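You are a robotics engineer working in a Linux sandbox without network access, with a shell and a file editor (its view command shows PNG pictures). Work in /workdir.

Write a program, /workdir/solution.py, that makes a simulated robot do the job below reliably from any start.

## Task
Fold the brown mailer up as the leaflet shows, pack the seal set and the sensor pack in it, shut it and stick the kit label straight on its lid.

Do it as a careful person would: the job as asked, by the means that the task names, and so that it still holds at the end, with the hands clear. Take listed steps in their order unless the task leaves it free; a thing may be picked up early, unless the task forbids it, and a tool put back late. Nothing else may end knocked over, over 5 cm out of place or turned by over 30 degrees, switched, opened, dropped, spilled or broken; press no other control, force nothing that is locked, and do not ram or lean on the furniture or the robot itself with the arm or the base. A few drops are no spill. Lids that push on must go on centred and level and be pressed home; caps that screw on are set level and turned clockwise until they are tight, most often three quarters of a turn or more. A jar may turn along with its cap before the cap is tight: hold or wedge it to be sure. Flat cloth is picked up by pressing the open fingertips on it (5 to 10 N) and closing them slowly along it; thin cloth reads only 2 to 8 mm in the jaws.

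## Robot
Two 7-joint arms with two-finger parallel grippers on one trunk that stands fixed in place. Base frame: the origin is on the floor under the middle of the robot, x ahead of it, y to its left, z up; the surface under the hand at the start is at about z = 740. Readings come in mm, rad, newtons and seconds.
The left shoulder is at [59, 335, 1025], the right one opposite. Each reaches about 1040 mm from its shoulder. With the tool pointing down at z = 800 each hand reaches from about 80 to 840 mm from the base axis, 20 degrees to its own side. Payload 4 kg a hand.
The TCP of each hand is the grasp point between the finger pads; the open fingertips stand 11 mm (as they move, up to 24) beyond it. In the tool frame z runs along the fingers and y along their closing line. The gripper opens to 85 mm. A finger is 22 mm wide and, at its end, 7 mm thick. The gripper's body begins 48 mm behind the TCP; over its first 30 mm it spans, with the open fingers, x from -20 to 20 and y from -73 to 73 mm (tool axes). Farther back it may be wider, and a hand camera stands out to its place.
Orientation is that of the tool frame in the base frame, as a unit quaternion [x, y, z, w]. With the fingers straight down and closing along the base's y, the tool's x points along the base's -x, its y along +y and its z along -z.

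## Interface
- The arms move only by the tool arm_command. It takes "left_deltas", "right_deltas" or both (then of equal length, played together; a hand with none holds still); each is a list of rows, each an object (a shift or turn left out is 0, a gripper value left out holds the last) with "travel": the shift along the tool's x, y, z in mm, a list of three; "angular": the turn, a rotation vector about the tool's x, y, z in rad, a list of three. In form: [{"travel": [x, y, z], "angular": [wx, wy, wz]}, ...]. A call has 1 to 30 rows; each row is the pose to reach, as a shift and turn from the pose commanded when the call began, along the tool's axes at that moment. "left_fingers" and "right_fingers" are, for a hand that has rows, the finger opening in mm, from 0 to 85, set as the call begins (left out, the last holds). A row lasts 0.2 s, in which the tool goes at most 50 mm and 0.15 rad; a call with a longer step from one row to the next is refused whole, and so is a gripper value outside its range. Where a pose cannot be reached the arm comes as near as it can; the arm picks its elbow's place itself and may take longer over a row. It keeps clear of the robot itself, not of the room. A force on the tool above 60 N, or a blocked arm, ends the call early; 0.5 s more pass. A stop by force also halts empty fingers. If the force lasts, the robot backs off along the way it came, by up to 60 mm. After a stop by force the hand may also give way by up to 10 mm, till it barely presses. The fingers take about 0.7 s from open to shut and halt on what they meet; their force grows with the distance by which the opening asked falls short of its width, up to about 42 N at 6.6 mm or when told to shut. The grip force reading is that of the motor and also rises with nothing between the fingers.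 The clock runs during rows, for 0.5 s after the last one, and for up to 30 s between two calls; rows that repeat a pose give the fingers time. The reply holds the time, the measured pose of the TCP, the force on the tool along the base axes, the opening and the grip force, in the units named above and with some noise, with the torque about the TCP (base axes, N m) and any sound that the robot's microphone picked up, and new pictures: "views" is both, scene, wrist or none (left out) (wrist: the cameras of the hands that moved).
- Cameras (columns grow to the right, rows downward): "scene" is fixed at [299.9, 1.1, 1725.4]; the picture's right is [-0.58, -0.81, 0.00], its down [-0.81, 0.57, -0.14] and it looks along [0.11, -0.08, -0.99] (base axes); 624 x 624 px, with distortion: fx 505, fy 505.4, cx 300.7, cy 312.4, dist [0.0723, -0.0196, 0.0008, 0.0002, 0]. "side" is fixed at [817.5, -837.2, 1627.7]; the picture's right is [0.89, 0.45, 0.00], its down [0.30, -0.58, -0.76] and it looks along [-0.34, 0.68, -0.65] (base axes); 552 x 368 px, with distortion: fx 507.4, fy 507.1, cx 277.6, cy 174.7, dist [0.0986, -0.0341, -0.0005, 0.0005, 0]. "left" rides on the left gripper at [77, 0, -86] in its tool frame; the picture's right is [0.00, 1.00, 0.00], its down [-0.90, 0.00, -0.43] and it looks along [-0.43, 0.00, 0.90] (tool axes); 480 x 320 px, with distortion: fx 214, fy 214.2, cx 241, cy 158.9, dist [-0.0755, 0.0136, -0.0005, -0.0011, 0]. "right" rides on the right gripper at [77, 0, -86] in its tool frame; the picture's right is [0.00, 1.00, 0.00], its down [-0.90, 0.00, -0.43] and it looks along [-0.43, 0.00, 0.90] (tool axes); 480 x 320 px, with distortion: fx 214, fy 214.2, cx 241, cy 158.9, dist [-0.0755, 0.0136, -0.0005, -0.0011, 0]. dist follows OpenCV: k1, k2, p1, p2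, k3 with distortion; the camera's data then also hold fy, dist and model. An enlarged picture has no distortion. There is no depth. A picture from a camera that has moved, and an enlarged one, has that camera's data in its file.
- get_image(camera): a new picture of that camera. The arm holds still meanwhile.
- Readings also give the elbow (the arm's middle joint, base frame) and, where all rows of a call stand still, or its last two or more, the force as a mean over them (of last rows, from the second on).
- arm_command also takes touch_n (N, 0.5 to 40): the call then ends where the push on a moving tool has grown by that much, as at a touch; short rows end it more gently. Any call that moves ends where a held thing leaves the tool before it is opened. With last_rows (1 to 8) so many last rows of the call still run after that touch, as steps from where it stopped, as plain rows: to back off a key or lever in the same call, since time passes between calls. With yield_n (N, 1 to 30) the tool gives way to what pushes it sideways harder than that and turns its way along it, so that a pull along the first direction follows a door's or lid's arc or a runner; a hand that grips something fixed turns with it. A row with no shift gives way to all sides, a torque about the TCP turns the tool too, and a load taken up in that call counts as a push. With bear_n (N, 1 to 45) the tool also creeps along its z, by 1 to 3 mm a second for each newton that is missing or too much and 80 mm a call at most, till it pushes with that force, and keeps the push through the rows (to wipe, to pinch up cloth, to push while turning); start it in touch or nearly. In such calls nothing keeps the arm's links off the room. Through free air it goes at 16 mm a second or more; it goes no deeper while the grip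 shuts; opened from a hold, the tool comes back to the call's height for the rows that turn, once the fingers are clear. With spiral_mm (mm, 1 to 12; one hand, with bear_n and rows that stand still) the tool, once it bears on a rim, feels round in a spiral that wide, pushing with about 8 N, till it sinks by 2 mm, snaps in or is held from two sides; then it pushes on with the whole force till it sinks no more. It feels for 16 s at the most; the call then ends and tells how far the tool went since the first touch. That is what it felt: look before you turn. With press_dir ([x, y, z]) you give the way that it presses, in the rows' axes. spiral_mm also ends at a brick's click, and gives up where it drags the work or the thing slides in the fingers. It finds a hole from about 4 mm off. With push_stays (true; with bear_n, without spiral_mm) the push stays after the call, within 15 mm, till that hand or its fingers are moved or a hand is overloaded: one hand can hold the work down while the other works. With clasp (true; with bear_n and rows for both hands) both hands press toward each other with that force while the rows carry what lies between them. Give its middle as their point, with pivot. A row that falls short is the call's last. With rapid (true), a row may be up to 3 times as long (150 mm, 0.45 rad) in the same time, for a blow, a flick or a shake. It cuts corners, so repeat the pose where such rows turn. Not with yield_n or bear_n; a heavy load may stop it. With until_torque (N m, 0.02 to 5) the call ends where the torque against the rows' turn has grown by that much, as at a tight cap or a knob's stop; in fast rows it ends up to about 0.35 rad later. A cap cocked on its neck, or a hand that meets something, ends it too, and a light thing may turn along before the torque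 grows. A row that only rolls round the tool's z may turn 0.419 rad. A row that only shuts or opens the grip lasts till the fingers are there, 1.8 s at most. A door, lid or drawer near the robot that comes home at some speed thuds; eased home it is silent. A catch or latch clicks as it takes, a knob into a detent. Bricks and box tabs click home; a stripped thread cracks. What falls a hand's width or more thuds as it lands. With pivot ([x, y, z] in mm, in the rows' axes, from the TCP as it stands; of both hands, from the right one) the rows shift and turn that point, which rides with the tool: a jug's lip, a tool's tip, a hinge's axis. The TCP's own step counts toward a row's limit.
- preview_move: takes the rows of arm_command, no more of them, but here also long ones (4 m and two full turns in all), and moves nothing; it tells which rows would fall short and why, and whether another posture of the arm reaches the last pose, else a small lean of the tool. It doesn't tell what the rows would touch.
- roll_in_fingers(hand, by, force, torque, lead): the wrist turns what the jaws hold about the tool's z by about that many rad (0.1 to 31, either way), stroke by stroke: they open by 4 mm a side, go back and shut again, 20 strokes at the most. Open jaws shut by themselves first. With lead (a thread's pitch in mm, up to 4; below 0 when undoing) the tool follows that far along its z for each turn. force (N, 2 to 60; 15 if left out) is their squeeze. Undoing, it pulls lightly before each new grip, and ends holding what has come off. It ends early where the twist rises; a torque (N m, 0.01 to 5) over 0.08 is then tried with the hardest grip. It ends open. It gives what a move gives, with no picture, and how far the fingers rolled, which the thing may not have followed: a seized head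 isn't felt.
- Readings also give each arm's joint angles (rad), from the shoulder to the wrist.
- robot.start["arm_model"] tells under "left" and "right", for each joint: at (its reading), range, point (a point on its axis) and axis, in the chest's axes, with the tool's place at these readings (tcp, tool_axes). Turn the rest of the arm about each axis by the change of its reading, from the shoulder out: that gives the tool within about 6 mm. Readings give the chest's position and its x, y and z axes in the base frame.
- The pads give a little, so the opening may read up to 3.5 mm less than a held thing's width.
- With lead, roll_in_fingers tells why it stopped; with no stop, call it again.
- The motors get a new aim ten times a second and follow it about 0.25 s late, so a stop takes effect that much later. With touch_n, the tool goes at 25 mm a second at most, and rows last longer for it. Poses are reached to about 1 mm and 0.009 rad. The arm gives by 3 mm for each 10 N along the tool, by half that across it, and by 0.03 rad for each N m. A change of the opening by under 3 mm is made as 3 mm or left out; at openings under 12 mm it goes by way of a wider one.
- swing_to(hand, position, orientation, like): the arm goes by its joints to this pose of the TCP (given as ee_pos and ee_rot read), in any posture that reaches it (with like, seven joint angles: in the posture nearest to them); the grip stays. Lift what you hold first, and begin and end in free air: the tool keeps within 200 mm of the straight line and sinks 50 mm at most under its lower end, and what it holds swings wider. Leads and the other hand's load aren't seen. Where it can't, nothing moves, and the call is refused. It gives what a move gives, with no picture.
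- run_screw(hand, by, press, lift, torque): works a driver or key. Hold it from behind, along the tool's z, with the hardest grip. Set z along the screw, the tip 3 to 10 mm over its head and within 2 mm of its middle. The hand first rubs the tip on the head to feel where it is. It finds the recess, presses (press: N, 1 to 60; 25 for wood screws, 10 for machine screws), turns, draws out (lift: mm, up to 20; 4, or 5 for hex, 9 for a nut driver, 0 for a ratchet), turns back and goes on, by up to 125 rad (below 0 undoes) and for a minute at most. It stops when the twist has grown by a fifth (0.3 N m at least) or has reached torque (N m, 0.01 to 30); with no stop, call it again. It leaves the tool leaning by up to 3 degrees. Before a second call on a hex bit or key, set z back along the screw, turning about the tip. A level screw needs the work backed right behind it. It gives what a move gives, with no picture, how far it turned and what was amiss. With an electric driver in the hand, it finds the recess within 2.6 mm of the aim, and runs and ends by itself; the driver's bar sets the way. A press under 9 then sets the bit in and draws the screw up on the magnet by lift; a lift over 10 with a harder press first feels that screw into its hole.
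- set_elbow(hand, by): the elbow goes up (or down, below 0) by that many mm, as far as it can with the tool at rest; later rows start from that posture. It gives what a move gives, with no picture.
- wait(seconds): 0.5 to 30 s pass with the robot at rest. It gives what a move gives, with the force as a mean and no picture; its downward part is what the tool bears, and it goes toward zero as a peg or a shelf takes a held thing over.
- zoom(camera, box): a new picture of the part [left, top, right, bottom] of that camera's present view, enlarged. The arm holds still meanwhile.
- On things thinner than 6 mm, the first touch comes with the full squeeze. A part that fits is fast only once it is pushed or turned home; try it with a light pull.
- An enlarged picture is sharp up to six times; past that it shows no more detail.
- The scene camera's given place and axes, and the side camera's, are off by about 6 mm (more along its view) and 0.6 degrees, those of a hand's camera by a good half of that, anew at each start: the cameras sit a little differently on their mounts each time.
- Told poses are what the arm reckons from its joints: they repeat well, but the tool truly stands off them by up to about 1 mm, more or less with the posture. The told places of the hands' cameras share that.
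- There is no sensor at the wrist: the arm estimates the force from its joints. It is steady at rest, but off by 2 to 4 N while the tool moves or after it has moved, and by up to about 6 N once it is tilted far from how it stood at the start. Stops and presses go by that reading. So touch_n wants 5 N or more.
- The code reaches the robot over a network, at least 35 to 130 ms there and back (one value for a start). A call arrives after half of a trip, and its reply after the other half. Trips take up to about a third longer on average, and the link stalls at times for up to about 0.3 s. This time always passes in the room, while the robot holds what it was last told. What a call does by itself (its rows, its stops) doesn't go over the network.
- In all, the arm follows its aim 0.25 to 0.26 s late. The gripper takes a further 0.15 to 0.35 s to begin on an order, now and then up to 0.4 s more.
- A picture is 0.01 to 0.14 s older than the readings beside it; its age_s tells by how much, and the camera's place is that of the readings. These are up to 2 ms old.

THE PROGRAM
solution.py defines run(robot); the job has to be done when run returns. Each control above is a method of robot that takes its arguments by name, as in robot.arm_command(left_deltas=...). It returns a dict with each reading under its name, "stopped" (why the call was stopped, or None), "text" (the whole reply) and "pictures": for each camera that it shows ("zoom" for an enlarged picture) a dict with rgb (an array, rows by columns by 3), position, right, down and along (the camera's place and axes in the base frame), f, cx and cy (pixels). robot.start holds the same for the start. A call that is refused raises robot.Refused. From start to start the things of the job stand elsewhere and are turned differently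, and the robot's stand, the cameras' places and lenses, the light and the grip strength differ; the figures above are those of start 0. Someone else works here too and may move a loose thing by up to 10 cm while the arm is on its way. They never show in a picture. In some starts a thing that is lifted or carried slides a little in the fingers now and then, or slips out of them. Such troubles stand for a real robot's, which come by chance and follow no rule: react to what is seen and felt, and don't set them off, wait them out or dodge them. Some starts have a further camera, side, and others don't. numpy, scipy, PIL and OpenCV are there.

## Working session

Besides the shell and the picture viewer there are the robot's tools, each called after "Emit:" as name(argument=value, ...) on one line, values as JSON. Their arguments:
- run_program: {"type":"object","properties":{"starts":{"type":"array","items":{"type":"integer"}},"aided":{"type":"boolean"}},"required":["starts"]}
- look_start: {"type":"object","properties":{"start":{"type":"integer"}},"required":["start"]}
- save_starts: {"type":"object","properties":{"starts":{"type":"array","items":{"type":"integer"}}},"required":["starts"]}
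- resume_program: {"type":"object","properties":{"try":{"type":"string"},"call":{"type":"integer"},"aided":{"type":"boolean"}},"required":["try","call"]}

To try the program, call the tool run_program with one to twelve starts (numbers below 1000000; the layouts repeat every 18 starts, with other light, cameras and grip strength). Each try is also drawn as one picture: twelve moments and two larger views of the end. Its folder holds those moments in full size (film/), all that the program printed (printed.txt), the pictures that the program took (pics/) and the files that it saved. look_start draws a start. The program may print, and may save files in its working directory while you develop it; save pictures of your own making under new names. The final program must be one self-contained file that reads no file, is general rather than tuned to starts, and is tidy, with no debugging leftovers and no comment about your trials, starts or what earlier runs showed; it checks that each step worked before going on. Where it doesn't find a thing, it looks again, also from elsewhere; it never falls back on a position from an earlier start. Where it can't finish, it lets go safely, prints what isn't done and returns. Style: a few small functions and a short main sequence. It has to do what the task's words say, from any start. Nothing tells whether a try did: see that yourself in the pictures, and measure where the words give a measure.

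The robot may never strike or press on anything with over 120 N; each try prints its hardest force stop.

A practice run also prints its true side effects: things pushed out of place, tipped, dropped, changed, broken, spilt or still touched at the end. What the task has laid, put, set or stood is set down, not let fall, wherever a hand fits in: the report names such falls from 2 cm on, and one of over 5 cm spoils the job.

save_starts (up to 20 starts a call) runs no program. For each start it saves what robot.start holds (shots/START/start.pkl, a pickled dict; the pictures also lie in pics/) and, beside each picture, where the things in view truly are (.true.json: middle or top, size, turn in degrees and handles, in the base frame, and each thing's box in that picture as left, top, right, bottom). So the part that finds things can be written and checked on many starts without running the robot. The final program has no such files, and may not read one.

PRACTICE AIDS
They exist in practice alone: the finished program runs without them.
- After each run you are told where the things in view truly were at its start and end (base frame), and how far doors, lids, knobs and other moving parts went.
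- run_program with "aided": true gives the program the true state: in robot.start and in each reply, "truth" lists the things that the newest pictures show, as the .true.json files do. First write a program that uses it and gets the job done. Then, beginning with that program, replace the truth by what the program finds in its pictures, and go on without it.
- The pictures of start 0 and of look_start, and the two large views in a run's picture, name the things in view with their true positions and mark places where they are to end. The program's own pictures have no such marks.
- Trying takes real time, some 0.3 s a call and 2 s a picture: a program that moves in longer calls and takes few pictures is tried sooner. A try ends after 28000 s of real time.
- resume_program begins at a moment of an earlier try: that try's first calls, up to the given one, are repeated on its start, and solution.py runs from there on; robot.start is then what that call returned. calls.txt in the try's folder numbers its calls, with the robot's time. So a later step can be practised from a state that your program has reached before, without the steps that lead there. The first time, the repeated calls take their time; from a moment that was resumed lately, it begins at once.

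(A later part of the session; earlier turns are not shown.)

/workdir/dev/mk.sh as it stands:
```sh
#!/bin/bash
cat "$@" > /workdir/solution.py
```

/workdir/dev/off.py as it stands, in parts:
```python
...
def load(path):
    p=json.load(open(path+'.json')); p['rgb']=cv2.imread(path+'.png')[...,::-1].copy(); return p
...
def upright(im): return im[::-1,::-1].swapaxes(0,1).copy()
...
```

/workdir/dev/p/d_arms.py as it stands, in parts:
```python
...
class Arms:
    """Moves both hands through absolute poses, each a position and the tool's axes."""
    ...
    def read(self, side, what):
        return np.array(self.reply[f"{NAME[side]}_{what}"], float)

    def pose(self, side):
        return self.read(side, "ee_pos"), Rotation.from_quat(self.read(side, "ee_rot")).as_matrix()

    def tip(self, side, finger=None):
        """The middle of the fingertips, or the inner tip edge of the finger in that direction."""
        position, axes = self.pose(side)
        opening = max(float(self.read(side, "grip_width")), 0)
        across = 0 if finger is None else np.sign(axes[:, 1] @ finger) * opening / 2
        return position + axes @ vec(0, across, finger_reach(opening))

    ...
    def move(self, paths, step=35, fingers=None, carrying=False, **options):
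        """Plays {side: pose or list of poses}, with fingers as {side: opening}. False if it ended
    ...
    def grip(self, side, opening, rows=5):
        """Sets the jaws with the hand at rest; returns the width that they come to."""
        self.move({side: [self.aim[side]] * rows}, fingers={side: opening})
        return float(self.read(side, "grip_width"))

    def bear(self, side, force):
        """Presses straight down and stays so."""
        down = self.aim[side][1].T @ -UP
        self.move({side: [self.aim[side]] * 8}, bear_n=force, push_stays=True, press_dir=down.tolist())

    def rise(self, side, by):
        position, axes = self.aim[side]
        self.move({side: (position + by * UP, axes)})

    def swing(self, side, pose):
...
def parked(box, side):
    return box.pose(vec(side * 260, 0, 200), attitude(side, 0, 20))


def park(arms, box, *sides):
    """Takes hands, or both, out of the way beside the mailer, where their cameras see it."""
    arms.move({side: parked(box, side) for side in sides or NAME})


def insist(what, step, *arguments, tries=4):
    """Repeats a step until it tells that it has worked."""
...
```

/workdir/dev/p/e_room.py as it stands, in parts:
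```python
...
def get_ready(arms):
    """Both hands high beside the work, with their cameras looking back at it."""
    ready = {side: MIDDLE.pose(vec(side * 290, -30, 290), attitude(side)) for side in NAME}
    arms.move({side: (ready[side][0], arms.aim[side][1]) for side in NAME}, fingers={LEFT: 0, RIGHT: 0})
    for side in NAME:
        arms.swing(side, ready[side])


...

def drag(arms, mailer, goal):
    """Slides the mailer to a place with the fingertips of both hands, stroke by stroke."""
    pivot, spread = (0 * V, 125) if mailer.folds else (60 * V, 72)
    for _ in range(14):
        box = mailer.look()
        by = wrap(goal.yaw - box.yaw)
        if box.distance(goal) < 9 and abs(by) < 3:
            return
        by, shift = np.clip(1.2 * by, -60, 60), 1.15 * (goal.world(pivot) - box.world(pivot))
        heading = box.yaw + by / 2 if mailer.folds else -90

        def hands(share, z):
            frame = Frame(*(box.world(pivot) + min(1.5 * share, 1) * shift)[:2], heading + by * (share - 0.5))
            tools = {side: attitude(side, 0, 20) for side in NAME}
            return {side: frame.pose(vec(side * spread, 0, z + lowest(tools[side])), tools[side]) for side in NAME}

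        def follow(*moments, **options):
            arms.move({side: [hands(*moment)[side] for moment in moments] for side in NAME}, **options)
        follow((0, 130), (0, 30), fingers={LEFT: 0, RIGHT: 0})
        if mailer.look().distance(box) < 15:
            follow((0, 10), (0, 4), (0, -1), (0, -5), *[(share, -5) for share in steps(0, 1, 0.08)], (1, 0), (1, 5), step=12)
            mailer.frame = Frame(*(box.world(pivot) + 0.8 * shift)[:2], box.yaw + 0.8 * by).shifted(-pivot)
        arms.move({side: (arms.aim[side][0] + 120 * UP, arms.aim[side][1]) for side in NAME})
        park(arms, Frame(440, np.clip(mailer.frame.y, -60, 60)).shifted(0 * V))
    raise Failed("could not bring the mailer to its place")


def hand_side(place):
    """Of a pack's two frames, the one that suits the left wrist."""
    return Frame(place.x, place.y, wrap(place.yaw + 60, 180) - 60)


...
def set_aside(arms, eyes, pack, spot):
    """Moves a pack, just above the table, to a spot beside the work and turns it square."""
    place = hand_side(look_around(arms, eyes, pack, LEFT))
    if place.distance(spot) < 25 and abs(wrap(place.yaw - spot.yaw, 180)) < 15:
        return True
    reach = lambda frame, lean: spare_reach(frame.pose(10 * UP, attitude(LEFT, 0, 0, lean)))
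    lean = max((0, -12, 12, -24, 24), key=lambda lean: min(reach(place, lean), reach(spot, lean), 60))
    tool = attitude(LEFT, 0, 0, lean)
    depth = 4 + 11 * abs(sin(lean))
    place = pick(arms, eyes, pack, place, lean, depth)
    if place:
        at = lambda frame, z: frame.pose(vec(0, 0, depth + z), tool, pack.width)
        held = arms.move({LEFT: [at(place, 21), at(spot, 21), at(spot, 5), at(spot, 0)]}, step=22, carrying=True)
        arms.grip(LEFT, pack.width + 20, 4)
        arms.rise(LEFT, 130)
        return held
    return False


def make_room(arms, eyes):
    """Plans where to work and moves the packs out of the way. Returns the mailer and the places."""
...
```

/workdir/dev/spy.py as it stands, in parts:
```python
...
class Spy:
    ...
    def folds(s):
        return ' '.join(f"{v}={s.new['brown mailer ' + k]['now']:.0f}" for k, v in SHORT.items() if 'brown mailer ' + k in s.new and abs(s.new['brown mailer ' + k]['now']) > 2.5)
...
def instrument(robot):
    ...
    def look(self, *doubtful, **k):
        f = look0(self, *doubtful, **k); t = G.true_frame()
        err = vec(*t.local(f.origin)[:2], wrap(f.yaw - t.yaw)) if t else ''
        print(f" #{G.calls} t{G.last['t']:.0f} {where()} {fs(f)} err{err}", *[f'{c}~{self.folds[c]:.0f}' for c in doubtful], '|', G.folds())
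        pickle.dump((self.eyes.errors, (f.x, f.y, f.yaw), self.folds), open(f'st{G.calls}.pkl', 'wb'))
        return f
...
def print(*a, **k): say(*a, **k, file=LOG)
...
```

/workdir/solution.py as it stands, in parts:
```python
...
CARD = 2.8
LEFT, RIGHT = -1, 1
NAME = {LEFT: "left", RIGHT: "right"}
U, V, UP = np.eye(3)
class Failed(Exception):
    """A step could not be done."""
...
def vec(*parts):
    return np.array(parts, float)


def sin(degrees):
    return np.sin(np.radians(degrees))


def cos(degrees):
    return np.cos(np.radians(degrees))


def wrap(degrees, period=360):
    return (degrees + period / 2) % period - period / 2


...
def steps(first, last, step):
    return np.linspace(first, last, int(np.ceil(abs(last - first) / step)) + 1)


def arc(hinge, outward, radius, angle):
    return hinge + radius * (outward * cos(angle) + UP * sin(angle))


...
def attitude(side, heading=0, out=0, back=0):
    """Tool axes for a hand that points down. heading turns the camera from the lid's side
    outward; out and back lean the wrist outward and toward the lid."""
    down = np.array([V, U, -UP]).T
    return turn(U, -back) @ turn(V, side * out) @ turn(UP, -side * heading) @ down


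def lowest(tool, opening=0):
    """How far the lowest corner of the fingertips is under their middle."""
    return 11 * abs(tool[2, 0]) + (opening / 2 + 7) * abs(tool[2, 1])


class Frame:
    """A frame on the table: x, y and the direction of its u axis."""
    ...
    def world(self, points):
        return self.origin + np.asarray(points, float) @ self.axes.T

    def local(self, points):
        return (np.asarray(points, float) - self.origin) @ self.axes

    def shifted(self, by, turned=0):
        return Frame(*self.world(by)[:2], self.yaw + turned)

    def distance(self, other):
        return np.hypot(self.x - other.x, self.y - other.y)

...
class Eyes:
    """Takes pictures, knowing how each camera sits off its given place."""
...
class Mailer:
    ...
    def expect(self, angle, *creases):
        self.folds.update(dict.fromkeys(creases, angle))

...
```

```bash
cd /workdir/dev; cp -r /workdir/dev /workdir/tmp/dev_backup1
python3 - <<'E'
import re
s=open('p/e_room.py').read()
a=s.index('def drag('); b=s.index('def hand_side')
s=s[:a]+'''def drag(arms, mailer, goal):
    """Slides the mailer to a place with the fingertips of both hands, stroke by stroke."""
    pivot, spread = (0 * V, 120) if mailer.folds else (45 * V, 88)
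    tools = {side: attitude(side, 0, 8) for side in NAME}
    for _ in range(14):
        box = mailer.look()
        by = wrap(goal.yaw - box.yaw)
        if box.distance(goal) < 9 and abs(by) < 3:
            return
        by, shift = np.clip(1.3 * by, -60, 60), 1.25 * (goal.world(pivot) - box.world(pivot))
        heading = box.yaw + by / 2 if mailer.folds else -90

        def hand(side, share, z):
            frame = Frame(*(box.world(pivot) + min(1.5 * share, 1) * shift)[:2], heading + by * (share - 0.5))
            return frame.pose(vec(side * spread, 0, z + lowest(tools[side])), tools[side])

        def follow(*moments, **options):
            return arms.move({side: [hand(side, *moment) for moment in moments] for side in NAME}, **options)
        follow((0, 130), (0, 30), fingers={LEFT: 0, RIGHT: 0})
        if mailer.look().distance(box) < 15:
            stroke = [(share, -2) for share in steps(0, 1, 0.08)]
            if follow((0, 10), (0, 5), (0, 1), *stroke, (1, 1), (1, 5), step=12):
                mailer.frame = Frame(*(box.world(pivot) + 0.7 * shift)[:2], box.yaw + 0.7 * by).shifted(-pivot)
        arms.rise(120, LEFT, RIGHT)
        park(arms, Frame(440, np.clip(mailer.frame.y, -60, 60)))
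    raise Failed("could not bring the mailer to its place")


'''+s[b:]
s=s.replace('arms.rise(LEFT, 130)','arms.rise(130, LEFT)')
open('p/e_room.py','w').write(s)
s=open('p/d_arms.py').read()
s=s.replace('''    def rise(self, side, by):
        position, axes = self.aim[side]
        self.move({side: (position + by * UP, axes)})
''','''    def rise(self, by, *sides):
        self.move({side: (self.aim[side][0] + by * UP, self.aim[side][1]) for side in sides})
''')
open('p/d_arms.py','w').write(s)
E
cat > p/f_walls.py <<'E'
# ---------------------------------------------------------------- folding the walls

FRONT, BACK = -1, 1
END = {FRONT: "front", BACK: "back"}


def hold_down(arms, mailer, side, point, tool, opening=0):
    """Pins the mailer to the table with one hand."""
    at = lambda z: mailer.frame.pose(point + (z + lowest(tool, opening)) * UP, tool, opening)
    arms.move({side: [at(110), at(30)]}, fingers={side: opening})
    mailer.look()
    arms.move({side: [at(30), at(CARD + 0.5)]}, step=10)
    arms.bear(side, 30)


def hold_side(arms, mailer, side):
    hold_down(arms, mailer, side, side * 168 * U, attitude(side, 90, 16), 75)


def withdraw(arms, mailer, *sides):
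    arms.rise(110, *sides)
    park(arms, mailer.frame, *sides)


def lift_edge(arms, box, side, tool, opening, edge, outward, length, bite, angle):
    """Bites into a flat panel's edge with one fingertip and swings it up about its crease."""
    at = lambda point: box.pose(point, tool, opening, outward)
    edge = edge + (7 * abs(tool[2, 1]) - 1) * UP
    arms.move({side: [at(edge + 10 * outward + 70 * UP), at(edge + 10 * outward + 5 * UP)]}, fingers={side: opening})
    arms.move({side: [at(edge + 9 * outward), at(edge - bite * outward)]}, step=3)
    felt = (box.local(arms.tip(side, box.axes @ outward)) - edge) @ outward
    hinge = edge + (felt - length) * outward
    clear = arc(hinge, outward, length + 22, angle - 8)
    arms.move({side: [at(arc(hinge, outward, length - 0.75 * bite, a)) for a in steps(0, angle, 4)]})
    arms.move({side: [at(clear), at(clear + 25 * UP)]})


def fold_front(arms, mailer):
    """Folds the front wall far over, so that it springs back upright."""
    hold_down(arms, mailer, LEFT, vec(5, 24, 0), attitude(LEFT, 0, 25, 10))
    if mailer.folds.get("front", 0) < 15:
        arms.move({RIGHT: mailer.frame.pose(vec(70, -100, 110), attitude(RIGHT, 90))})
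        lift_edge(arms, mailer.frame, RIGHT, attitude(RIGHT, 90, 0, -14), 30, vec(25, -107.6, 0), -V, 56, 15, 56)
        mailer.expect(25, "front")
    box, hinge = mailer.look(), vec(50, -51.5, CARD / 2)
    at = lambda point: box.pose(point, attitude(RIGHT, 90, 10, -25), 0, -V)
    over = [at(arc(hinge, -V, np.interp(a, (20, 90), (48, 44)), a)) for a in steps(20, 170, 7)]
    arms.move({RIGHT: [at(vec(50, -128, 85)), at(vec(50, -122, 7))]}, fingers={RIGHT: 0})
    arms.move({RIGHT: [at(vec(50, -108, 7))] + over}, step=8)
    arms.move({RIGHT: over[:4:-2] + [at(vec(50, -95, 100))]})
    withdraw(arms, mailer, LEFT, RIGHT)
    mailer.expect(82, "front")
    mailer.expect(-35, "left front ear", "right front ear")
    mailer.look("front", hands=NAME)
    return mailer.folds["front"] > 65


def lift_back(arms, mailer):
    """Lifts the back wall, with the lid and the tuck, a little way by the tuck's edge."""
    box = mailer.frame
    arms.move({RIGHT: box.pose(vec(40, 180, 130), attitude(RIGHT, 90))}, fingers={RIGHT: 60})
    lift_edge(arms, box, RIGHT, attitude(RIGHT, 90, 0, 6), 60, vec(-20, 258, 0), V, 206.5, 7, 90)
    arms.move({RIGHT: box.pose(vec(200, 130, 220), attitude(RIGHT, 90, 15))})
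    mailer.look("back", hands=[RIGHT])
    return mailer.folds["back"] > 15


def fold_back(arms, mailer):
    """Folds the back wall far over, so that it springs back upright."""
    hold_side(arms, mailer, LEFT)
    if mailer.folds.get("back", 0) < 15:
        insist("lift the lid off the table", lift_back, arms, mailer, tries=6)
    box, hinge = mailer.frame, vec(-20, 48.5, CARD / 2)

    def at(angle, radius):
        tool = attitude(RIGHT, 90, 0, np.interp(angle, (35, 95), (0, 25)))
        return box.pose(arc(hinge, V, radius, angle) + np.interp(angle, (100, 150), (10, 0)) * V, tool)
    over = [at(a, np.interp(a, (95, 105, 115, 130), (186, 150, 100, 58))) for a in steps(15, 174, 3)]
    arms.move({RIGHT: [at(60, 240), at(35, 235), at(15, 222)]}, fingers={RIGHT: 0})
    arms.move({RIGHT: over + over[-1:] * 2}, step=15)
    arms.move({RIGHT: over[:14:-2] + [at(65, 240), box.pose(vec(190, 110, 220), attitude(RIGHT, 45, 25))]})
    withdraw(arms, mailer, LEFT)
    park(arms, box, RIGHT)
    mailer.expect(86, "back")
    mailer.expect(10, "lid")
    mailer.expect(-25, "left back ear", "right back ear")
    mailer.look("back", hands=NAME)
    return mailer.folds["back"] > 70


def fold_ear(arms, box, side, end):
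    """Sweeps an ear inward and presses it to its wall, so that it springs back square."""
    def at(u, inside, z=14):
        out = 50 if end == BACK else np.interp(u, (62, 112), (50, 35))
        back = np.interp(inside, (-50, 0), (8, 0)) if end == BACK else np.interp(inside, (-20, 30), (15, 0))
        return box.pose(vec(side * u, end * (51.5 - inside), z), attitude(side, 0, out, back))
    press = lambda inside, lean: box.pose(vec(side * 60, end * (51.5 - inside), 14), attitude(side, 0, 50, -end * lean))
    arms.move({side: [at(180, -46, 120), at(145, -46, 46), at(112, -46)]}, fingers={side: 0})
    arms.move({side: [at(112, 0), at(108, 26), at(85, 32), at(62, 32), press(22, 10), press(13, 15)]}, step=10)
    arms.move({side: [press(24, 8), at(62, 34), at(62, 52 + 6 * end, 20), at(135, 52 + 6 * end, 80), at(180, 52, 120)]})


def fold_ears(arms, mailer, side):
    hold_side(arms, mailer, -side)
    ears = [f"{NAME[side]} {name} ear" for name in END.values()]
    for end, ear in zip(END, ears):
        if mailer.folds[ear] < 60:
            fold_ear(arms, mailer.look(), side, end)
            mailer.expect(87, ear)
    withdraw(arms, mailer, LEFT, RIGHT)
    mailer.look(*ears, hands=NAME)
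    return min(mailer.folds[ear] for ear in ears) >= 60


def square_walls(arms, mailer):
    """Pushes the front and back walls, which folding the ears has bent outward, upright again."""
    hold_side(arms, mailer, RIGHT)
    for end, angle in ((BACK, 82), (FRONT, 90)):
        box, wall = mailer.look(), 65 + 42 / np.tan(np.radians(angle))
        at = lambda u, gap, z: box.pose(vec(-u, end * (wall + gap), z), attitude(LEFT, 0, 40, 10))
        way_in = [at(170, 35, 110), at(130, 35, 60), at(68, 35, 42)]
        arms.move({LEFT: way_in}, fingers={LEFT: 0})
        arms.move({LEFT: at(68, 0, 42)}, step=8)
        arms.move({LEFT: way_in[::-1]})
    withdraw(arms, mailer, LEFT, RIGHT)
    mailer.look("front", "back", hands=NAME)
    return min(mailer.folds["front"], mailer.folds["back"]) > 72


def raise_walls(arms, mailer, places):
    if "turn" in places:
        drag(arms, mailer, places["turn"])
    drag(arms, mailer, places["front"])
    insist("fold the front wall", fold_front, arms, mailer)
    drag(arms, mailer, places["back"])
    insist("fold the back wall", fold_back, arms, mailer)
    drag(arms, mailer, places["sides"])
    for side in (RIGHT, LEFT):
        insist(f"fold the {NAME[side]} ears in", fold_ears, arms, mailer, side)
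    insist("set the walls upright", square_walls, arms, mailer)


# ---------------------------------------------------------------- rolling the sides

def grip_front(arms, mailer, side):
    """Holds the mailer by its front wall."""
    at = lambda u, z: mailer.frame.pose(vec(side * u, -51.5, z), attitude(side, 90, 20))
    arms.move({side: [mailer.frame.pose(vec(side * 150, -80, 130), attitude(side, 90, 20)), at(65, 100)]}, fingers={side: 50})
    mailer.look()
    arms.move({side: [at(65, 100), at(48, 70), at(34, 30)]}, step=15)
    arms.grip(side, 0.5, 6)
    arms.move({side: [at(34, 26)] * 2})


def free_front(arms, box, side):
    tool = attitude(side, 90, 20)
    arms.move({side: [(arms.aim[side][0] + 3 * UP, arms.aim[side][1])] * 4}, fingers={side: 30})
    arms.move({side: [box.pose(vec(side * 50, -55, 75), tool), box.pose(vec(side * 150, -80, 130), tool), parked(box, side)]})


def beside(box, side, s, z, opening, finger, out, back):
    """Puts the outer finger (1) or the inner one (-1) at s outside the side wall's crease."""
    point = vec(side * (88 + s), -18, z + CARD / 2)
    return box.pose(point, attitude(side, 0, out, back), opening, finger * side * U)


def curl_side(arms, mailer, side):
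    """Raises a flat side by its edge and leaves a bend in each of its creases."""
    box, name = mailer.look(), NAME[side]
    at = lambda s, z, opening=24, back=0: beside(box, side, s, z, opening, 1, 14, back)
    top = lambda a, opening: at(52 + 61.5 * cos(a), max(61.5 * sin(a) - 19, 1.5), opening)
    arms.move({side: box.pose(vec(side * 200, -26, 110), attitude(side, 0, 14))})
    lift_edge(arms, box, side, attitude(side, 0, 14), 30, vec(side * 206.5, -25, 0), side * U, 60, 8, 40)
    arms.move({side: [at(128, 40, 46), at(126, 2, 46)]}, fingers={side: 46})
    arms.move({side: [top(a, 46) for a in steps(15, 75, 5)]}, step=6)
    inward = [at(58 + 44 * cos(a), 44 * sin(a)) for a in steps(80, 105, 5)]
    upward = [at(68 * cos(a), 68 * sin(a), 24, np.interp(a, (50, 100), (0, -18))) for a in steps(45, 120, 5)]
    arms.move({side: [top(75, 24)] * 3 + inward + upward}, fingers={side: 24}, step=6)
    arms.move({side: [at(-10, 88, 24, -18), at(30, 100, 24, -18), at(45, 125, 24, -12), parked(box, side)]})
    mailer.expect(55, f"{name} outer")
    mailer.expect(35, f"{name} top", f"{name} inner")
    mailer.look(f"{name} outer", hands=[side])
    return mailer.folds[f"{name} outer"] > 25


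def lock_side(arms, mailer, side):
    """Tips the inner wall over the ears, squeezes it to them and presses its tab into the slot."""
    box = mailer.frame
    push = lambda s, z, out=15, opening=55, back=-17: beside(box, side, s, z, opening, -1, out, back)
    wall = lambda v, z, back, opening: box.pose(vec(side * min(84.6, 93 - opening / 2), v, z), attitude(side, 0, 0, back), opening)
    arms.move({side: [push(85, 125, back=-5), push(85, 85, back=-5)]}, fingers={side: 55})
    arms.move({side: [push(45, 85, back=-12), push(0, 88), push(-25, 80), push(-44, 64), push(-50, 52), push(-50, 38, 0)]}, step=8)
    for opening in (36, 22):
        arms.move({side: [push(1.5 - opening, 30, 0, opening)] * 4}, fingers={side: opening})
    arms.move({side: [wall(-5, 32, -25, 20), wall(22, 30, -40, 20)]}, step=10)
    arms.move({side: [wall(22, 30, -40, 9)] * 5}, fingers={side: 8.5})
    arms.clicked = False
    for z in steps(22, -2, 4):
        arms.move({side: [wall(22, z, -40, 9)] * 2})
        if arms.clicked or arms.read(side, "force")[2] > 46:
            break
    arms.move({side: [wall(22, 22, -40, 9)] * 4}, fingers={side: 26})
    arms.move({side: [wall(10, 75, -30, 9), box.pose(vec(side * 150, -20, 130), attitude(side, 0, 6, -15)), parked(box, side)]})
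    return arms.clicked


def roll_side(arms, mailer, side):
    name = NAME[side]
    grip_front(arms, mailer, -side)
    insist(f"raise the {name} side", curl_side, arms, mailer, side)
    insist(f"lock the {name} side", lock_side, arms, mailer, side)
    free_front(arms, mailer.frame, -side)
    mailer.folds.update({f"{name} outer": 90, f"{name} top": 81, f"{name} inner": 98})
    mailer.expect(90, "front", "back")
    mailer.look(hands=NAME)


E
cat > t1.py <<'E'
def run(robot):
    robot = instrument(robot); arms, eyes = Arms(robot), Eyes(robot)
    try:
        get_ready(arms)
        mailer, places = make_room(arms, eyes)
        raise_walls(arms, mailer, places)
        for side in (LEFT, RIGHT): roll_side(arms, mailer, side)
    except Failed as e: print('FAILED', e); say('FAILED', e)
E
./mk.sh p/*.py spy.py t1.py; python3 -c "
import ast;ast.parse(open('/workdir/solution.py').read())"; python3 -m pyflakes /workdir/solution.py 2>/dev/null | head
python3 - <<'E'
import json,glob
print(sorted({t['centre'][2] for f in glob.glob('/workdir/shots/*/pics/*scene.true.json') for t in json.load(open(f))['things'] if t['name']=='brown mailer'}))
E
```

```text
[741.0]
```

Emit:
run_program(starts=[0,3], aided=true)

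```text
start 0: the program ran to its end; ended at 204 s after 136 calls; force stops 0; side effects: sk box left inner is still touched; picture: runs/041_start0/film.png
truly, at the start (base frame, mm): brown mailer middle [368.0, -28.0, 741.0], turned -108.0 degrees; seal set middle [571.0, 192.0, 748.0], turned -169.0 degrees; brown mailer inside top [371.0, -29.0, 743.0], turned -108.0 degrees; sensor pack middle [469.0, 273.0, 748.0], turned 141.0 degrees; kit label middle [508.0, -305.0, 815.0], turned -79.0 degrees; brown mailer right lid wing middle [488.0, -171.0, 741.0], turned to 0.0 degrees (shut 90.0, open 0.0); label dispenser middle [592.0, -289.0, 797.0], turned -79.0 degrees; brown mailer lid middle [518.0, -78.0, 741.0], turned to -0.0 degrees (shut 90.0, open 0.0); brown mailer tuck flap middle [589.0, -102.0, 741.0], turned to -0.0 degrees (shut 90.0, open 0.0); brown mailer right back ear middle [408.0, -155.0, 741.0], turned to 0.0 degrees (shut 90.0, open 0.0); brown mailer back wall middle [444.0, -53.0, 741.0], turned to -0.0 degrees (shut 90.0, open 0.0); brown mailer left inner wall middle [424.0, 142.0, 741.0], turned to -0.0 degrees (shut 90.0, open 0.0); brown mailer left wall top middle [415.0, 113.0, 741.0], turned to -0.0 degrees (shut 90.0, open 0.0); brown mailer left lid wing middle [549.0, 14.0, 741.0], turned to 0.0 degrees (shut 90.0, open 0.0); brown mailer right outer wall middle [331.0, -139.0, 741.0], turned to -0.0 degrees (shut 90.0, open 0.0); brown mailer left outer wall middle [405.0, 83.0, 741.0], turned to -0.0 degrees (shut 90.0, open 0.0)
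truly, at the end (base frame, mm): brown mailer middle [392.0, 33.0, 742.0], turned -90.0 degrees; seal set middle [550.0, 343.0, 748.0], turned -180.0 degrees; brown mailer inside top [396.0, 33.0, 743.0], turned -90.0 degrees; sensor pack middle [452.0, 332.0, 748.0], turned -180.0 degrees; kit label middle [508.0, -305.0, 815.0], turned -79.0 degrees; brown mailer left inner wall middle [392.0, 213.0, 741.0], turned to 0.6 degrees (shut 90.0, open 0.0); brown mailer left wall top middle [392.0, 182.0, 741.0], turned to -0.5 degrees (shut 90.0, open 0.0); brown mailer left outer wall middle [392.0, 150.0, 741.0], turned to -0.0 degrees (shut 90.0, open 0.0); brown mailer left front ear middle [323.0, 136.0, 766.0], turned to -34.1 degrees (shut 90.0, open 0.0); brown mailer left back ear middle [470.0, 140.0, 742.0], turned to 0.5 degrees (shut 90.0, open 0.0); brown mailer left lid wing middle [551.0, 131.0, 742.0], turned to 0.0 degrees (shut 90.0, open 0.0); brown mailer front wall middle [335.0, 33.0, 769.0], turned to 79.8 degrees (shut 90.0, open 0.0); brown mailer back wall middle [472.0, 33.0, 742.0], turned to -0.0 degrees (shut 90.0, open 0.0); brown mailer lid middle [550.0, 33.0, 742.0], turned to -0.0 degrees (shut 90.0, open 0.0); label dispenser middle [592.0, -289.0, 797.0], turned -79.0 degrees; brown mailer right back ear middle [471.0, -74.0, 742.0], turned to 0.3 degrees (shut 90.0, open 0.0)
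truly, parts that move: brown mailer right lid wing turns from 90 (shut) to 0 (open) degrees: 0 at the start, 0 to 0.1 on the way, 0.1 at the end; brown mailer lid turns from 90 (shut) to 0 (open) degrees: -0 at the start, -0.2 to -0 on the way, -0 at the end; brown mailer tuck flap turns from 90 (shut) to 0 (open) degrees: -0 at the start, -0 to -0 on the way, 0 at the end; brown mailer right back ear turns from 90 (shut) to 0 (open) degrees: 0 at the start, 0 to 0.4 on the way, 0.3 at the end; brown mailer back wall turns from 90 (shut) to 0 (open) degrees: -0 at the start, -0 to 0.2 on the way, -0 at the end; brown mailer left inner wall turns from 90 (shut) to 0 (open) degrees: -0 at the start, -0 to 0.6 on the way, 0.6 at the end; brown mailer left wall top turns from 90 (shut) to 0 (open) degrees: -0 at the start, -0.5 to 1.1 on the way, -0.5 at the end; brown mailer left lid wing turns from 90 (shut) to 0 (open) degrees: 0 at the start, 0 to 0 on the way, 0 at the end
FAILED could not lift the lid off the table

start 3: the program ran to its end; ended at 198 s after 121 calls; force stops 0; side effects: none; picture: runs/041_start3/film.png
truly, at the start (base frame, mm): brown mailer middle [340.0, -116.0, 741.0], turned -103.0 degrees; seal set middle [569.0, 50.0, 748.0], turned -91.0 degrees; brown mailer inside top [344.0, -117.0, 743.0], turned -103.0 degrees; sensor pack middle [483.0, 130.0, 748.0], turned -122.0 degrees; kit label middle [465.0, -415.0, 815.0], turned -127.0 degrees; brown mailer left inner wall middle [380.0, 59.0, 741.0], turned to -0.0 degrees (shut 90.0, open 0.0); brown mailer left wall top middle [373.0, 29.0, 741.0], turned to -0.0 degrees (shut 90.0, open 0.0); brown mailer left back ear middle [440.0, -29.0, 741.0],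 turned to 0.0 degrees (shut 90.0, open 0.0); brown mailer left outer wall middle [366.0, -2.0, 741.0], turned to -0.0 degrees (shut 90.0, open 0.0); brown mailer left lid wing middle [517.0, -56.0, 741.0], turned to 0.0 degrees (shut 90.0, open 0.0); label dispenser middle [533.0, -466.0, 797.0], turned -127.0 degrees; brown mailer left front ear middle [287.0, 6.0, 741.0], turned to -0.0 degrees (shut 90.0, open 0.0); brown mailer right lid wing middle [473.0, -247.0, 741.0], turned to 0.0 degrees (shut 90.0, open 0.0); brown mailer right back ear middle [393.0, -239.0, 741.0], turned to 0.0 degrees (shut 90.0, open 0.0); brown mailer back wall middle [418.0, -134.0, 741.0], turned to -0.0 degrees (shut 90.0, open 0.0); brown mailer right inner wall middle [300.0, -292.0, 741.0], turned to -0.0 degrees (shut 90.0, open 0.0)
truly, at the end (base frame, mm): brown mailer middle [412.0, 4.0, 742.0], turned -91.0 degrees; seal set middle [538.0, 302.0, 748.0], turned 180.0 degrees; brown mailer inside top [416.0, 4.0, 743.0], turned -91.0 degrees; sensor pack middle [537.0, 392.0, 748.0], turned -180.0 degrees; kit label middle [465.0, -415.0, 815.0], turned -127.0 degrees; brown mailer left inner wall middle [415.0, 183.0, 742.0], turned to -0.0 degrees (shut 90.0, open 0.0); brown mailer right inner wall middle [409.0, -176.0, 742.0], turned to -0.0 degrees (shut 90.0, open 0.0); brown mailer left wall top middle [415.0, 152.0, 742.0], turned to 1.0 degrees (shut 90.0, open 0.0); brown mailer right wall top middle [409.0, -145.0, 742.0], turned to 0.0 degrees (shut 90.0, open 0.0); brown mailer left outer wall middle [414.0, 121.0, 742.0], turned to 0.0 degrees (shut 90.0, open 0.0); brown mailer right outer wall middle [410.0, -113.0, 742.0], turned to 0.1 degrees (shut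 90.0, open 0.0); brown mailer left back ear middle [492.0, 109.0, 742.0], turned to 1.2 degrees (shut 90.0, open 0.0); brown mailer left front ear middle [335.0, 112.0, 742.0], turned to 0.2 degrees (shut 90.0, open 0.0); brown mailer right front ear middle [331.0, -102.0, 742.0], turned to 0.1 degrees (shut 90.0, open 0.0); brown mailer right back ear middle [489.0, -105.0, 742.0], turned to 0.2 degrees (shut 90.0, open 0.0); label dispenser middle [533.0, -466.0, 797.0], turned -127.0 degrees
truly, parts that move: brown mailer left inner wall turns from 90 (shut) to 0 (open) degrees: -0 at the start, -0 to -0 on the way, -0 at the end; brown mailer left wall top turns from 90 (shut) to 0 (open) degrees: -0 at the start, -0 to 1.1 on the way, 1 at the end; brown mailer left back ear turns from 90 (shut) to 0 (open) degrees: 0 at the start, 0 to 1.3 on the way, 1.2 at the end; brown mailer left outer wall turns from 90 (shut) to 0 (open) degrees: -0 at the start, -0 to -0 on the way, 0 at the end; brown mailer left lid wing turns from 90 (shut) to 0 (open) degrees: 0 at the start, 0 to 0.3 on the way, 0.3 at the end; brown mailer left front ear turns from 90 (shut) to 0 (open) degrees: -0 at the start, -0 to 0.3 on the way, 0.2 at the end; brown mailer right lid wing turns from 90 (shut) to 0 (open) degrees: 0 at the start, 0 to 0.1 on the way, 0.1 at the end; brown mailer right back ear turns from 90 (shut) to 0 (open) degrees: 0 at the start, 0 to 0.2 on the way, 0.2 at the end
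FAILED could not fold the front wall
```

```bash
cd /workdir/runs; cat 041_start0/log.txt | cut -c1-170; echo; cat 041_start3/log.txt | cut -c1-170
```

```text
 #19 make_room:639 seal (571,191,-80) err[-0.2 -1.3 -0.7]
 #19 make_room:639 sens (469,271,-130) err[ 0.4 -2.1 -0.6]
 #20 t30 make_room:640 (368,-29,252) err[ 1.1 -0.1  0. ] | 
 #20 make_room:641 kit  (508,-304,-80) err[-0.1  1.3 -0.7]
places turn(388,32,-90) front(410,32,-90) back(392,32,-90) sides(412,32,-90) lid(435,0,-90)
 #23 look_around:521 seal (571,191,-80) err[-0.2 -1.4 -0.9]
 #25 pick:602 seal (571,191,-79) err[-0.5 -1.1  0.1]
 #34 look_around:521 sens (469,271,-129) err[ 0.5 -2.1 -0.5]
 #36 pick:602 sens (469,271,-129) err[-0.2 -1.6 -0.1]
 #44 look_around:521 sens (442,335,-130) err[ 0.2 -2.6  0.3]
 #46 pick:602 sens (442,336,-130) err[ 0.1 -2.3  0.1]
 #53 t88 drag:568 (368,-29,252) err[ 1.  -0.1 -0. ] | 
 #55 t91 drag:582 (367,-29,252) err[ 1.1 -0.3 -0. ] | 
 #59 t101 drag:568 (415,32,268) err[ 1.1 -0.4 -0. ] | 
 #61 t104 hold_down:666 (414,32,268) err[ 1.  -0.4  0. ] | 
 #69 t120 fold_front:700 (425,31,269) err[ 0.9 -0.1 -0.1] | F=17
 #77 t135 fold_front:709 (421,32,270) err[ 0.8 -0.7  0.1] front~79 | lfe=-34 rfe=-34
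 #78 t135 drag:568 (421,32,270) err[ 1.1 -0.3  0.1] | lfe=-34 rfe=-34
 #80 t139 drag:582 (421,32,270) err[ 1.3 -0.6  0.1] | F=80 lfe=-34 rfe=-34
 #84 t146 drag:568 (392,32,270) err[ 1.  -0.1  0.2] | lfe=-34 rfe=-34
 #86 t151 hold_down:666 (392,32,270) err[1.5 0.1 0.3] | F=80 lfe=-34
   !#89 lift_back:716 right hand out of reach, approached as far as the arm can: row 12 (row 12: joint 1 at its end (1 is at the shoulder); short by 16.0 mm and 0.087 rad
   !#90 lift_edge:684 right hand out of reach, approached as far as the arm can: row 1 (row 1: joint 1 at its end (1 is at the shoulder); short by 34.0 mm and 0.052 rad)
   !#91 lift_edge:685 right hand out of reach, approached as far as the arm can: row 3 (row 3: joint 1 at its end (1 is at the shoulder); short by 5.0 mm and 0.0 rad)
   !#92 lift_edge:689 right hand out of reach, approached as far as the arm can: row 1 (row 1: joint 1 at its end (1 is at the shoulder); short by 32.0 mm and 0.052 rad)
   !#93 lift_edge:690 right hand out of reach, approached as far as the arm can: row 1 (row 1: joint 1 at its end (1 is at the shoulder); short by 28.0 mm and 0.035 rad)
 #96 t164 lift_back:719 (392,32,270) err[1.3 0.2 0.3] back~0 | F=80 lfe=-34
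   !#97 lift_back:716 right hand out of reach, approached as far as the arm can: row 5 (row 5: joint 1 at its end (1 is at the shoulder); short by 7.0 mm and 0.017 rad)
   !#98 lift_edge:684 right hand out of reach, approached as far as the arm can: row 1 (row 1: joint 1 at its end (1 is at the shoulder); short by 28.0 mm and 0.017 rad)
   !#99 lift_edge:685 right hand out of reach, approached as far as the arm can: row 2 (row 2: joint 1 at its end (1 is at the shoulder); short by 4.0 mm and 0.017 rad)
   !#100 lift_edge:689 right hand out of reach, approached as far as the arm can: row 1 (row 1: joint 1 at its end (1 is at the shoulder); short by 28.0 mm and 0.017 rad)
   !#101 lift_edge:690 right hand out of reach, approached as far as the arm can: row 1 (row 1: joint 1 at its end (1 is at the shoulder); short by 27.0 mm and 0.017 rad)
 #104 t172 lift_back:719 (392,32,270) err[1.4 0.4 0.2] back~0 | F=80 lfe=-34
   !#105 lift_back:716 right hand out of reach, approached as far as the arm can: row 5 (row 5: joint 1 at its end (1 is at the shoulder); short by 8.0 mm and 0.017 rad)
   !#106 lift_edge:684 right hand out of reach, approached as far as the arm can: row 1 (row 1: joint 1 at its end (1 is at the shoulder); short by 28.0 mm and 0.017 rad)
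   !#107 lift_edge:685 right hand out of reach, approached as far as the arm can: row 2 (row 2: joint 1 at its end (1 is at the shoulder); short by 4.0 mm and 0.017 rad)
   !#108 lift_edge:689 right hand out of reach, approached as far as the arm can: row 1 (row 1: joint 1 at its end (1 is at the shoulder); short by 34.0 mm and 0.017 rad)
   !#109 lift_edge:690 right hand out of reach, approached as far as the arm can: row 1 (row 1: joint 1 at its end (1 is at the shoulder); short by 22.0 mm and 0.017 rad)
 #112 t180 lift_back:719 (392,32,270) err[1.3 0.3 0.2] back~0 | F=80 lfe=-34
   !#113 lift_back:716 right hand out of reach, approached as far as the arm can: row 5 (row 5: joint 1 at its end (1 is at the shoulder); short by 8.0 mm and 0.017 rad)
   !#114 lift_edge:684 right hand out of reach, approached as far as the arm can: row 1 (row 1: joint 1 at its end (1 is at the shoulder); short by 27.0 mm and 0.017 rad)
   !#115 lift_edge:685 right hand out of reach, approached as far as the arm can: row 2 (row 2: joint 1 at its end (1 is at the shoulder); short by 4.0 mm and 0.0 rad)
   !#116 lift_edge:689 right hand out of reach, approached as far as the arm can: row 1 (row 1: joint 1 at its end (1 is at the shoulder); short by 28.0 mm and 0.017 rad)
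   !#117 lift_edge:690 right hand out of reach, approached as far as the arm can: row 1 (row 1: joint 1 at its end (1 is at the shoulder); short by 27.0 mm and 0.017 rad)
 #120 t189 lift_back:719 (392,32,270) err[1.1 0.3 0.2] back~0 | F=80 lfe=-34
   !#121 lift_back:716 right hand out of reach, approached as far as the arm can: row 5 (row 5: joint 1 at its end (1 is at the shoulder); short by 7.0 mm and 0.017 rad)
   !#122 lift_edge:684 right hand out of reach, approached as far as the arm can: row 1 (row 1: joint 1 at its end (1 is at the shoulder); short by 27.0 mm and 0.017 rad)
   !#123 lift_edge:685 right hand out of reach, approached as far as the arm can: row 2 (row 2: joint 1 at its end (1 is at the shoulder); short by 4.0 mm and 0.017 rad)
   !#124 lift_edge:689 right hand out of reach, approached as far as the arm can: row 1 (row 1: joint 1 at its end (1 is at the shoulder); short by 34.0 mm and 0.017 rad)
   !#125 lift_edge:690 right hand out of reach, approached as far as the arm can: row 1 (row 1: joint 1 at its end (1 is at the shoulder); short by 21.0 mm and 0.017 rad)
 #128 t196 lift_back:719 (392,32,270) err[1.3 0.3 0.2] back~0 | F=80 lfe=-34
   !#129 lift_back:716 right hand out of reach, approached as far as the arm can: row 5 (row 5: joint 1 at its end (1 is at the shoulder); short by 9.0 mm and 0.017 rad)
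   !#130 lift_edge:684 right hand out of reach, approached as far as the arm can: row 1 (row 1: joint 1 at its end (1 is at the shoulder); short by 28.0 mm and 0.017 rad)
   !#131 lift_edge:685 right hand out of reach, approached as far as the arm can: row 2 (row 2: joint 1 at its end (1 is at the shoulder); short by 4.0 mm and 0.017 rad)
   !#132 lift_edge:689 right hand out of reach, approached as far as the arm can: row 1 (row 1: joint 1 at its end (1 is at the shoulder); short by 28.0 mm and 0.017 rad)
   !#133 lift_edge:690 right hand out of reach, approached as far as the arm can: row 1 (row 1: joint 1 at its end (1 is at the shoulder); short by 27.0 mm and 0.017 rad)
 #136 t204 lift_back:719 (392,32,270) err[1.1 0.3 0.2] back~0 | F=80 lfe=-34
FAILED could not lift the lid off the table

 #19 make_room:639 seal (568,48,-2) err[-1.  -1.6 -0.6]
 #19 make_room:639 sens (482,128,-32) err[-0.7 -2.3 -0.4]
 #20 t29 make_room:640 (339,-116,257) err[-0.1 -1.  -0.2] | 
 #20 make_room:641 kit  (461,-415,-128) err[-4.   0.3 -1.4]
places turn(388,0,-90) front(402,0,-90) back(385,0,-90) sides(415,0,-90) lid(435,0,-90)
 #23 look_around:521 seal (568,48,-2) err[-1.  -1.6 -0.5]
 #25 pick:602 seal (569,50,-1) err[ 0.4  0.1 -0.2]
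 #34 look_around:521 sens (482,128,-32) err[-0.7 -2.3 -0.3]
 #36 pick:602 sens (484,131,-32) err[0.7 1.2 0.3]
 #43 t74 drag:568 (339,-116,257) err[-0.2 -1.1 -0.2] | 
 #45 t78 drag:582 (339,-116,257) err[ 0.1 -1.5 -0.1] | 
 #49 t88 drag:568 (409,4,269) err[ 0.8 -1.  -0.1] | 
 #51 t92 hold_down:666 (409,4,269) err[ 0.7 -1.2 -0.2] | 
 #59 t109 fold_front:700 (410,3,269) err[ 1.1 -1.1 -0.2] | 
 #67 t126 fold_front:709 (410,4,269) err[ 0.4 -1.  -0.1] front~2 | 
 #69 t130 hold_down:666 (410,3,269) err[ 1.  -1.3 -0.1] | 
   !#72 fold_front:697 right hand out of reach, approached as far as the arm can: row 13 (row 13: joint 1, 7 at its end (1 is at the shoulder); short by 10.0 mm and 0.07 
   !#73 lift_edge:684 right hand out of reach, approached as far as the arm can: row 1 (row 1: joint 1, 7 at its end (1 is at the shoulder); short by 34.0 mm and 0.122 ra
   !#74 lift_edge:685 right hand out of reach, approached as far as the arm can: row 2 (row 2: joint 1, 7 at its end (1 is at the shoulder); short by 5.0 mm and 0.017 rad
   !#75 lift_edge:689 right hand out of reach, approached as far as the arm can: row 1 (row 1: joint 1, 7 at its end (1 is at the shoulder); short by 29.0 mm and 0.052 ra
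   !#76 lift_edge:690 right hand out of reach, approached as far as the arm can: row 1 (row 1: joint 1, 7 at its end (1 is at the shoulder); short by 24.0 mm and 0.07 rad
 #77 t142 fold_front:700 (410,3,269) err[ 0.9 -1.2 -0.2] | 
   !#78 fold_front:703 right hand out of reach, approached as far as the arm can: row 1 (row 1: joint 1, 7 at its end (1 is at the shoulder); short by 14.0 mm and 0.105 r
   !#79 fold_front:704 right hand out of reach, approached as far as the arm can: row 1 (row 1: joint 1, 7 at its end (1 is at the shoulder); short by 7.0 mm and 0.017 ra
   !#80 fold_front:705 right hand out of reach, approached as far as the arm can: row 1 (row 1: joint 1, 7 at its end (1 is at the shoulder); short by 29.0 mm and 0.087 r
 #85 t151 fold_front:709 (411,3,269) err[ 0.6 -0.5 -0.1] front~2 | 
 #87 t154 hold_down:666 (410,3,269) err[ 1.  -1.  -0.1] | 
   !#90 fold_front:697 right hand out of reach, approached as far as the arm can: row 13 (row 13: joint 1, 7 at its end (1 is at the shoulder); short by 11.0 mm and 0.07 
   !#91 lift_edge:684 right hand out of reach, approached as far as the arm can: row 1 (row 1: joint 1, 7 at its end (1 is at the shoulder); short by 34.0 mm and 0.122 ra
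   !#92 lift_edge:685 right hand out of reach, approached as far as the arm can: row 2 (row 2: joint 1, 7 at its end (1 is at the shoulder); short by 5.0 mm and 0.017 rad
   !#93 lift_edge:689 right hand out of reach, approached as far as the arm can: row 1 (row 1: joint 1, 7 at its end (1 is at the shoulder); short by 30.0 mm and 0.052 ra
   !#94 lift_edge:690 right hand out of reach, approached as far as the arm can: row 1 (row 1: joint 1, 7 at its end (1 is at the shoulder); short by 24.0 mm and 0.07 rad
 #95 t166 fold_front:700 (410,3,269) err[ 0.9 -1.3 -0.1] | 
   !#96 fold_front:703 right hand out of reach, approached as far as the arm can: row 1 (row 1: joint 1, 7 at its end (1 is at the shoulder); short by 14.0 mm and 0.105 r
   !#97 fold_front:704 right hand out of reach, approached as far as the arm can: row 1 (row 1: joint 1, 7 at its end (1 is at the shoulder); short by 7.0 mm and 0.017 ra
   !#98 fold_front:705 right hand out of reach, approached as far as the arm can: row 1 (row 1: joint 1, 7 at its end (1 is at the shoulder); short by 29.0 mm and 0.087 r
 #103 t174 fold_front:709 (411,4,269) err[ 0.3 -0.7 -0.2] front~2 | 
 #105 t178 hold_down:666 (411,3,269) err[ 0.8 -0.9 -0.1] | 
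   !#108 fold_front:697 right hand out of reach, approached as far as the arm can: row 13 (row 13: joint 1, 7 at its end (1 is at the shoulder); short by 10.0 mm and 0.07
   !#109 lift_edge:684 right hand out of reach, approached as far as the arm can: row 1 (row 1: joint 1, 7 at its end (1 is at the shoulder); short by 34.0 mm and 0.122 r
   !#110 lift_edge:685 right hand out of reach, approached as far as the arm can: row 2 (row 2: joint 1, 7 at its end (1 is at the shoulder); short by 5.0 mm and 0.017 ra
   !#111 lift_edge:689 right hand out of reach, approached as far as the arm can: row 1 (row 1: joint 1, 7 at its end (1 is at the shoulder); short by 30.0 mm and 0.052 r
   !#112 lift_edge:690 right hand out of reach, approached as far as the arm can: row 1 (row 1: joint 1, 7 at its end (1 is at the shoulder); short by 24.0 mm and 0.07 ra
 #113 t190 fold_front:700 (411,3,269) err[ 0.7 -1.4 -0.2] | 
   !#114 fold_front:703 right hand out of reach, approached as far as the arm can: row 1 (row 1: joint 1, 7 at its end (1 is at the shoulder); short by 14.0 mm and 0.105 
   !#115 fold_front:704 right hand out of reach, approached as far as the arm can: row 1 (row 1: joint 1, 7 at its end (1 is at the shoulder); short by 7.0 mm and 0.017 r
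   !#116 fold_front:705 right hand out of reach, approached as far as the arm can: row 1 (row 1: joint 1, 7 at its end (1 is at the shoulder); short by 29.0 mm and 0.087 
 #121 t198 fold_front:709 (411,3,269) err[ 0.5 -0.8  0. ] front~2 | 
FAILED could not fold the front wall
```

```bash
cd /workdir; cat dev/kin.py; sed -n 50,54p runs/041_start3/calls.txt | cut -c1-300; python3 - <<'E'
import pickle,numpy as np
S=pickle.load(open('/workdir/shots/3/start.pkl','rb'))
for h in ('left','right'):
    m=S['arm_model'][h]
    print(h,[ (j['range']) for j in m['joints']] if 'joints' in m else m)
print(S['text'][:1500])
E
```

```text
import pickle, numpy as np, sys
sys.path.insert(0,'/workdir/dev')
from core import *
from scipy.optimize import least_squares
S=pickle.load(open('/workdir/shots/15/start.pkl','rb'))
CH=np.array([0,0,1025.])
def fk(side,q):
    m=S['arm_model'][NAME[side]]; R=np.eye(3); t=np.zeros(3); pts=[]
    for a,p,d in zip(m['axis'],m['point'],np.array(q)-m['at']):
        p=np.array(p); pts.append(R@p+t+CH); r=Rotation.from_rotvec(unit(a)*d).as_matrix()
        t=R@(p-r@p)+t; R=R@r
    return R@m['tcp']+t+CH, R@np.array(m['tool_axes']).T, pts
def ik(side,pose,q0=(0,0.4,0,1.7,0,1.1,0),w=(.3,.1,1,0,0,0,0)):
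    q0=np.array(q0,float)
    def f(q):
        p,R,_=fk(side,q); return np.r_[p-pose[0],300*Rotation.from_matrix(R.T@pose[1]).as_rotvec(),np.array(w)*(q-q0)]
    r=least_squares(f,q0); return r.x, np.linalg.norm(r.fun[:6])
def follow(side,poses,q=(0,0.4,0,1.7,0,1.1,0)):
    for p in poses: q,e=ik(side,p,q,w=(1,1,1,1,1,1,1))
    return q,e
if __name__=='__main__':
    np.set_printoptions(precision=2,suppress=True)
    box=Frame(420,0,-90)
    for side in (LEFT,RIGHT):
        for h in (90,-90,0):
            for out in (30,45,60,75):
                ps=[box.pose(vec(side*55,41,118),attitude(side,h*k,out*k,-10*k)) for k in (0,.25,.5,.75,1)]
                print(side,h,out,*follow(side,ps),ik(side,ps[-1],follow(side,ps)[0]*[1,1,0,1,1,1,1])[0])
50 91.6 s arm_command
51 91.7 s zoom
52 93.4 s arm_command
53 95.6 s arm_command
54 99.6 s arm_command
left {'at': [0.38083, 0.45361, -0.33406, 1.39818, 0.148, 1.31371, 2.41938], 'range': [[-3.05433, 3.05433], [-2.19911, 2.19911], [-3.05433, 3.05433], [0.03491, 2.53073], [-3.05433, 3.05433], [-2.04204, 2.04204], [-3.05433, 3.05433]], 'point': [[60.0, 330.0, -128.4], [62.0, 335.0, 0.0], [150.0, 306.6, 189.1], [231.6, 267.5, 379.1], [379.0, 129.4, 327.2], [455.8, 61.6, 300.3], [455.7, 61.3, 132.9]], 'axis': [[0.0, 0.0, -1.0], [0.3717, 0.9283, 0.0], [0.4068, -0.1629, 0.8989], [0.6248, 0.7675, -0.1437], [0.7264, -0.6388, -0.2535], [0.6601, 0.7511, -0.0011], [-0.0001, -0.0013, -1.0]], 'slides': [False, False, False, False, False, False, False], 'tcp': [455.7, 61.1, -9.2], 'tool_axes': [[-1.0, -0.0012, 0.0001], [-0.0012, 1.0, -0.0013], [-0.0001, -0.0013, -1.0]]}
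right {'at': [2.08986, -0.69988, 1.36432, 1.6914, 0.68365, 1.60989, 2.38656], 'range': [[-3.05433, 3.05433], [-2.19911, 2.19911], [-3.05433, 3.05433], [0.03491, 2.53073], [-3.05433, 3.05433], [-2.04204, 2.04204], [-3.05433, 3.05433]], 'point': [[60.0, -330.0, -128.4], [64.7, -327.3, 0.0], [137.4, -441.8, 160.9], [201.2, -556.0, 325.9], [349.4, -409.8, 338.0], [426.4, -337.2, 342.2], [426.4, -337.2, 174.7]], 'axis': [[0.0, 0.0, 1.0], [-0.8683, -0.4961, 0.0], [-0.3195, 0.5593, -0.7649], [-0.5494, 0.5484, 0.6304], [-0.728, -0.6845, -0.039], [-0.685, 0.7286, -0.001], [-0.0006, 0.0008, 1.0]], 'slides': [False, False, False, False, False, False, False], 'tcp': [426.4, -337.3, 32.7], 'tool_axes': [[-1.0, 0.0004, -0.0006], [0.0004, 1.0, -0.0008], [0.0006, -0.0008, -1.0]]}
t: 0.0
left_ee_pos: [455.6, 61.4, 1015.5]
left_ee_rot: [-0.001, 1.0, -0.001, 0.0]
left_force: [0.0, 0.0, 0.0]
left_ft_torque: [0.0, 0.0, 0.0]
left_grip_width: 85.1
left_grip_force: 0.1
left_joint angles: [0.38, 0.454, -0.333, 1.398, 0.148, 1.314, 2.419]
left_elbow: [231.0, 267.7, 1404.1]
right_ee_pos: [426.6, -337.1, 1057.6]
right_ee_rot: [0.0, 1.0, 0.0, 0.0]
right_force: [0.0, 0.0, 0.0]
right_ft_torque: [0.0, 0.0, 0.0]
right_grip_width: 85.1
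right_grip_force: 0.0
right_joint angles: [2.089, -0.7, 1.365, 1.691, 0.684, 1.609, 2.386]
right_elbow: [201.1, -556.2, 1350.9]
chest position: [0.1, 0.2, 1024.9]
chest axes: [[1.0, 0.0004, 0.0], [-0.0004, 1.0, 0.0], [0.0, 0.0, 1.0]]
```

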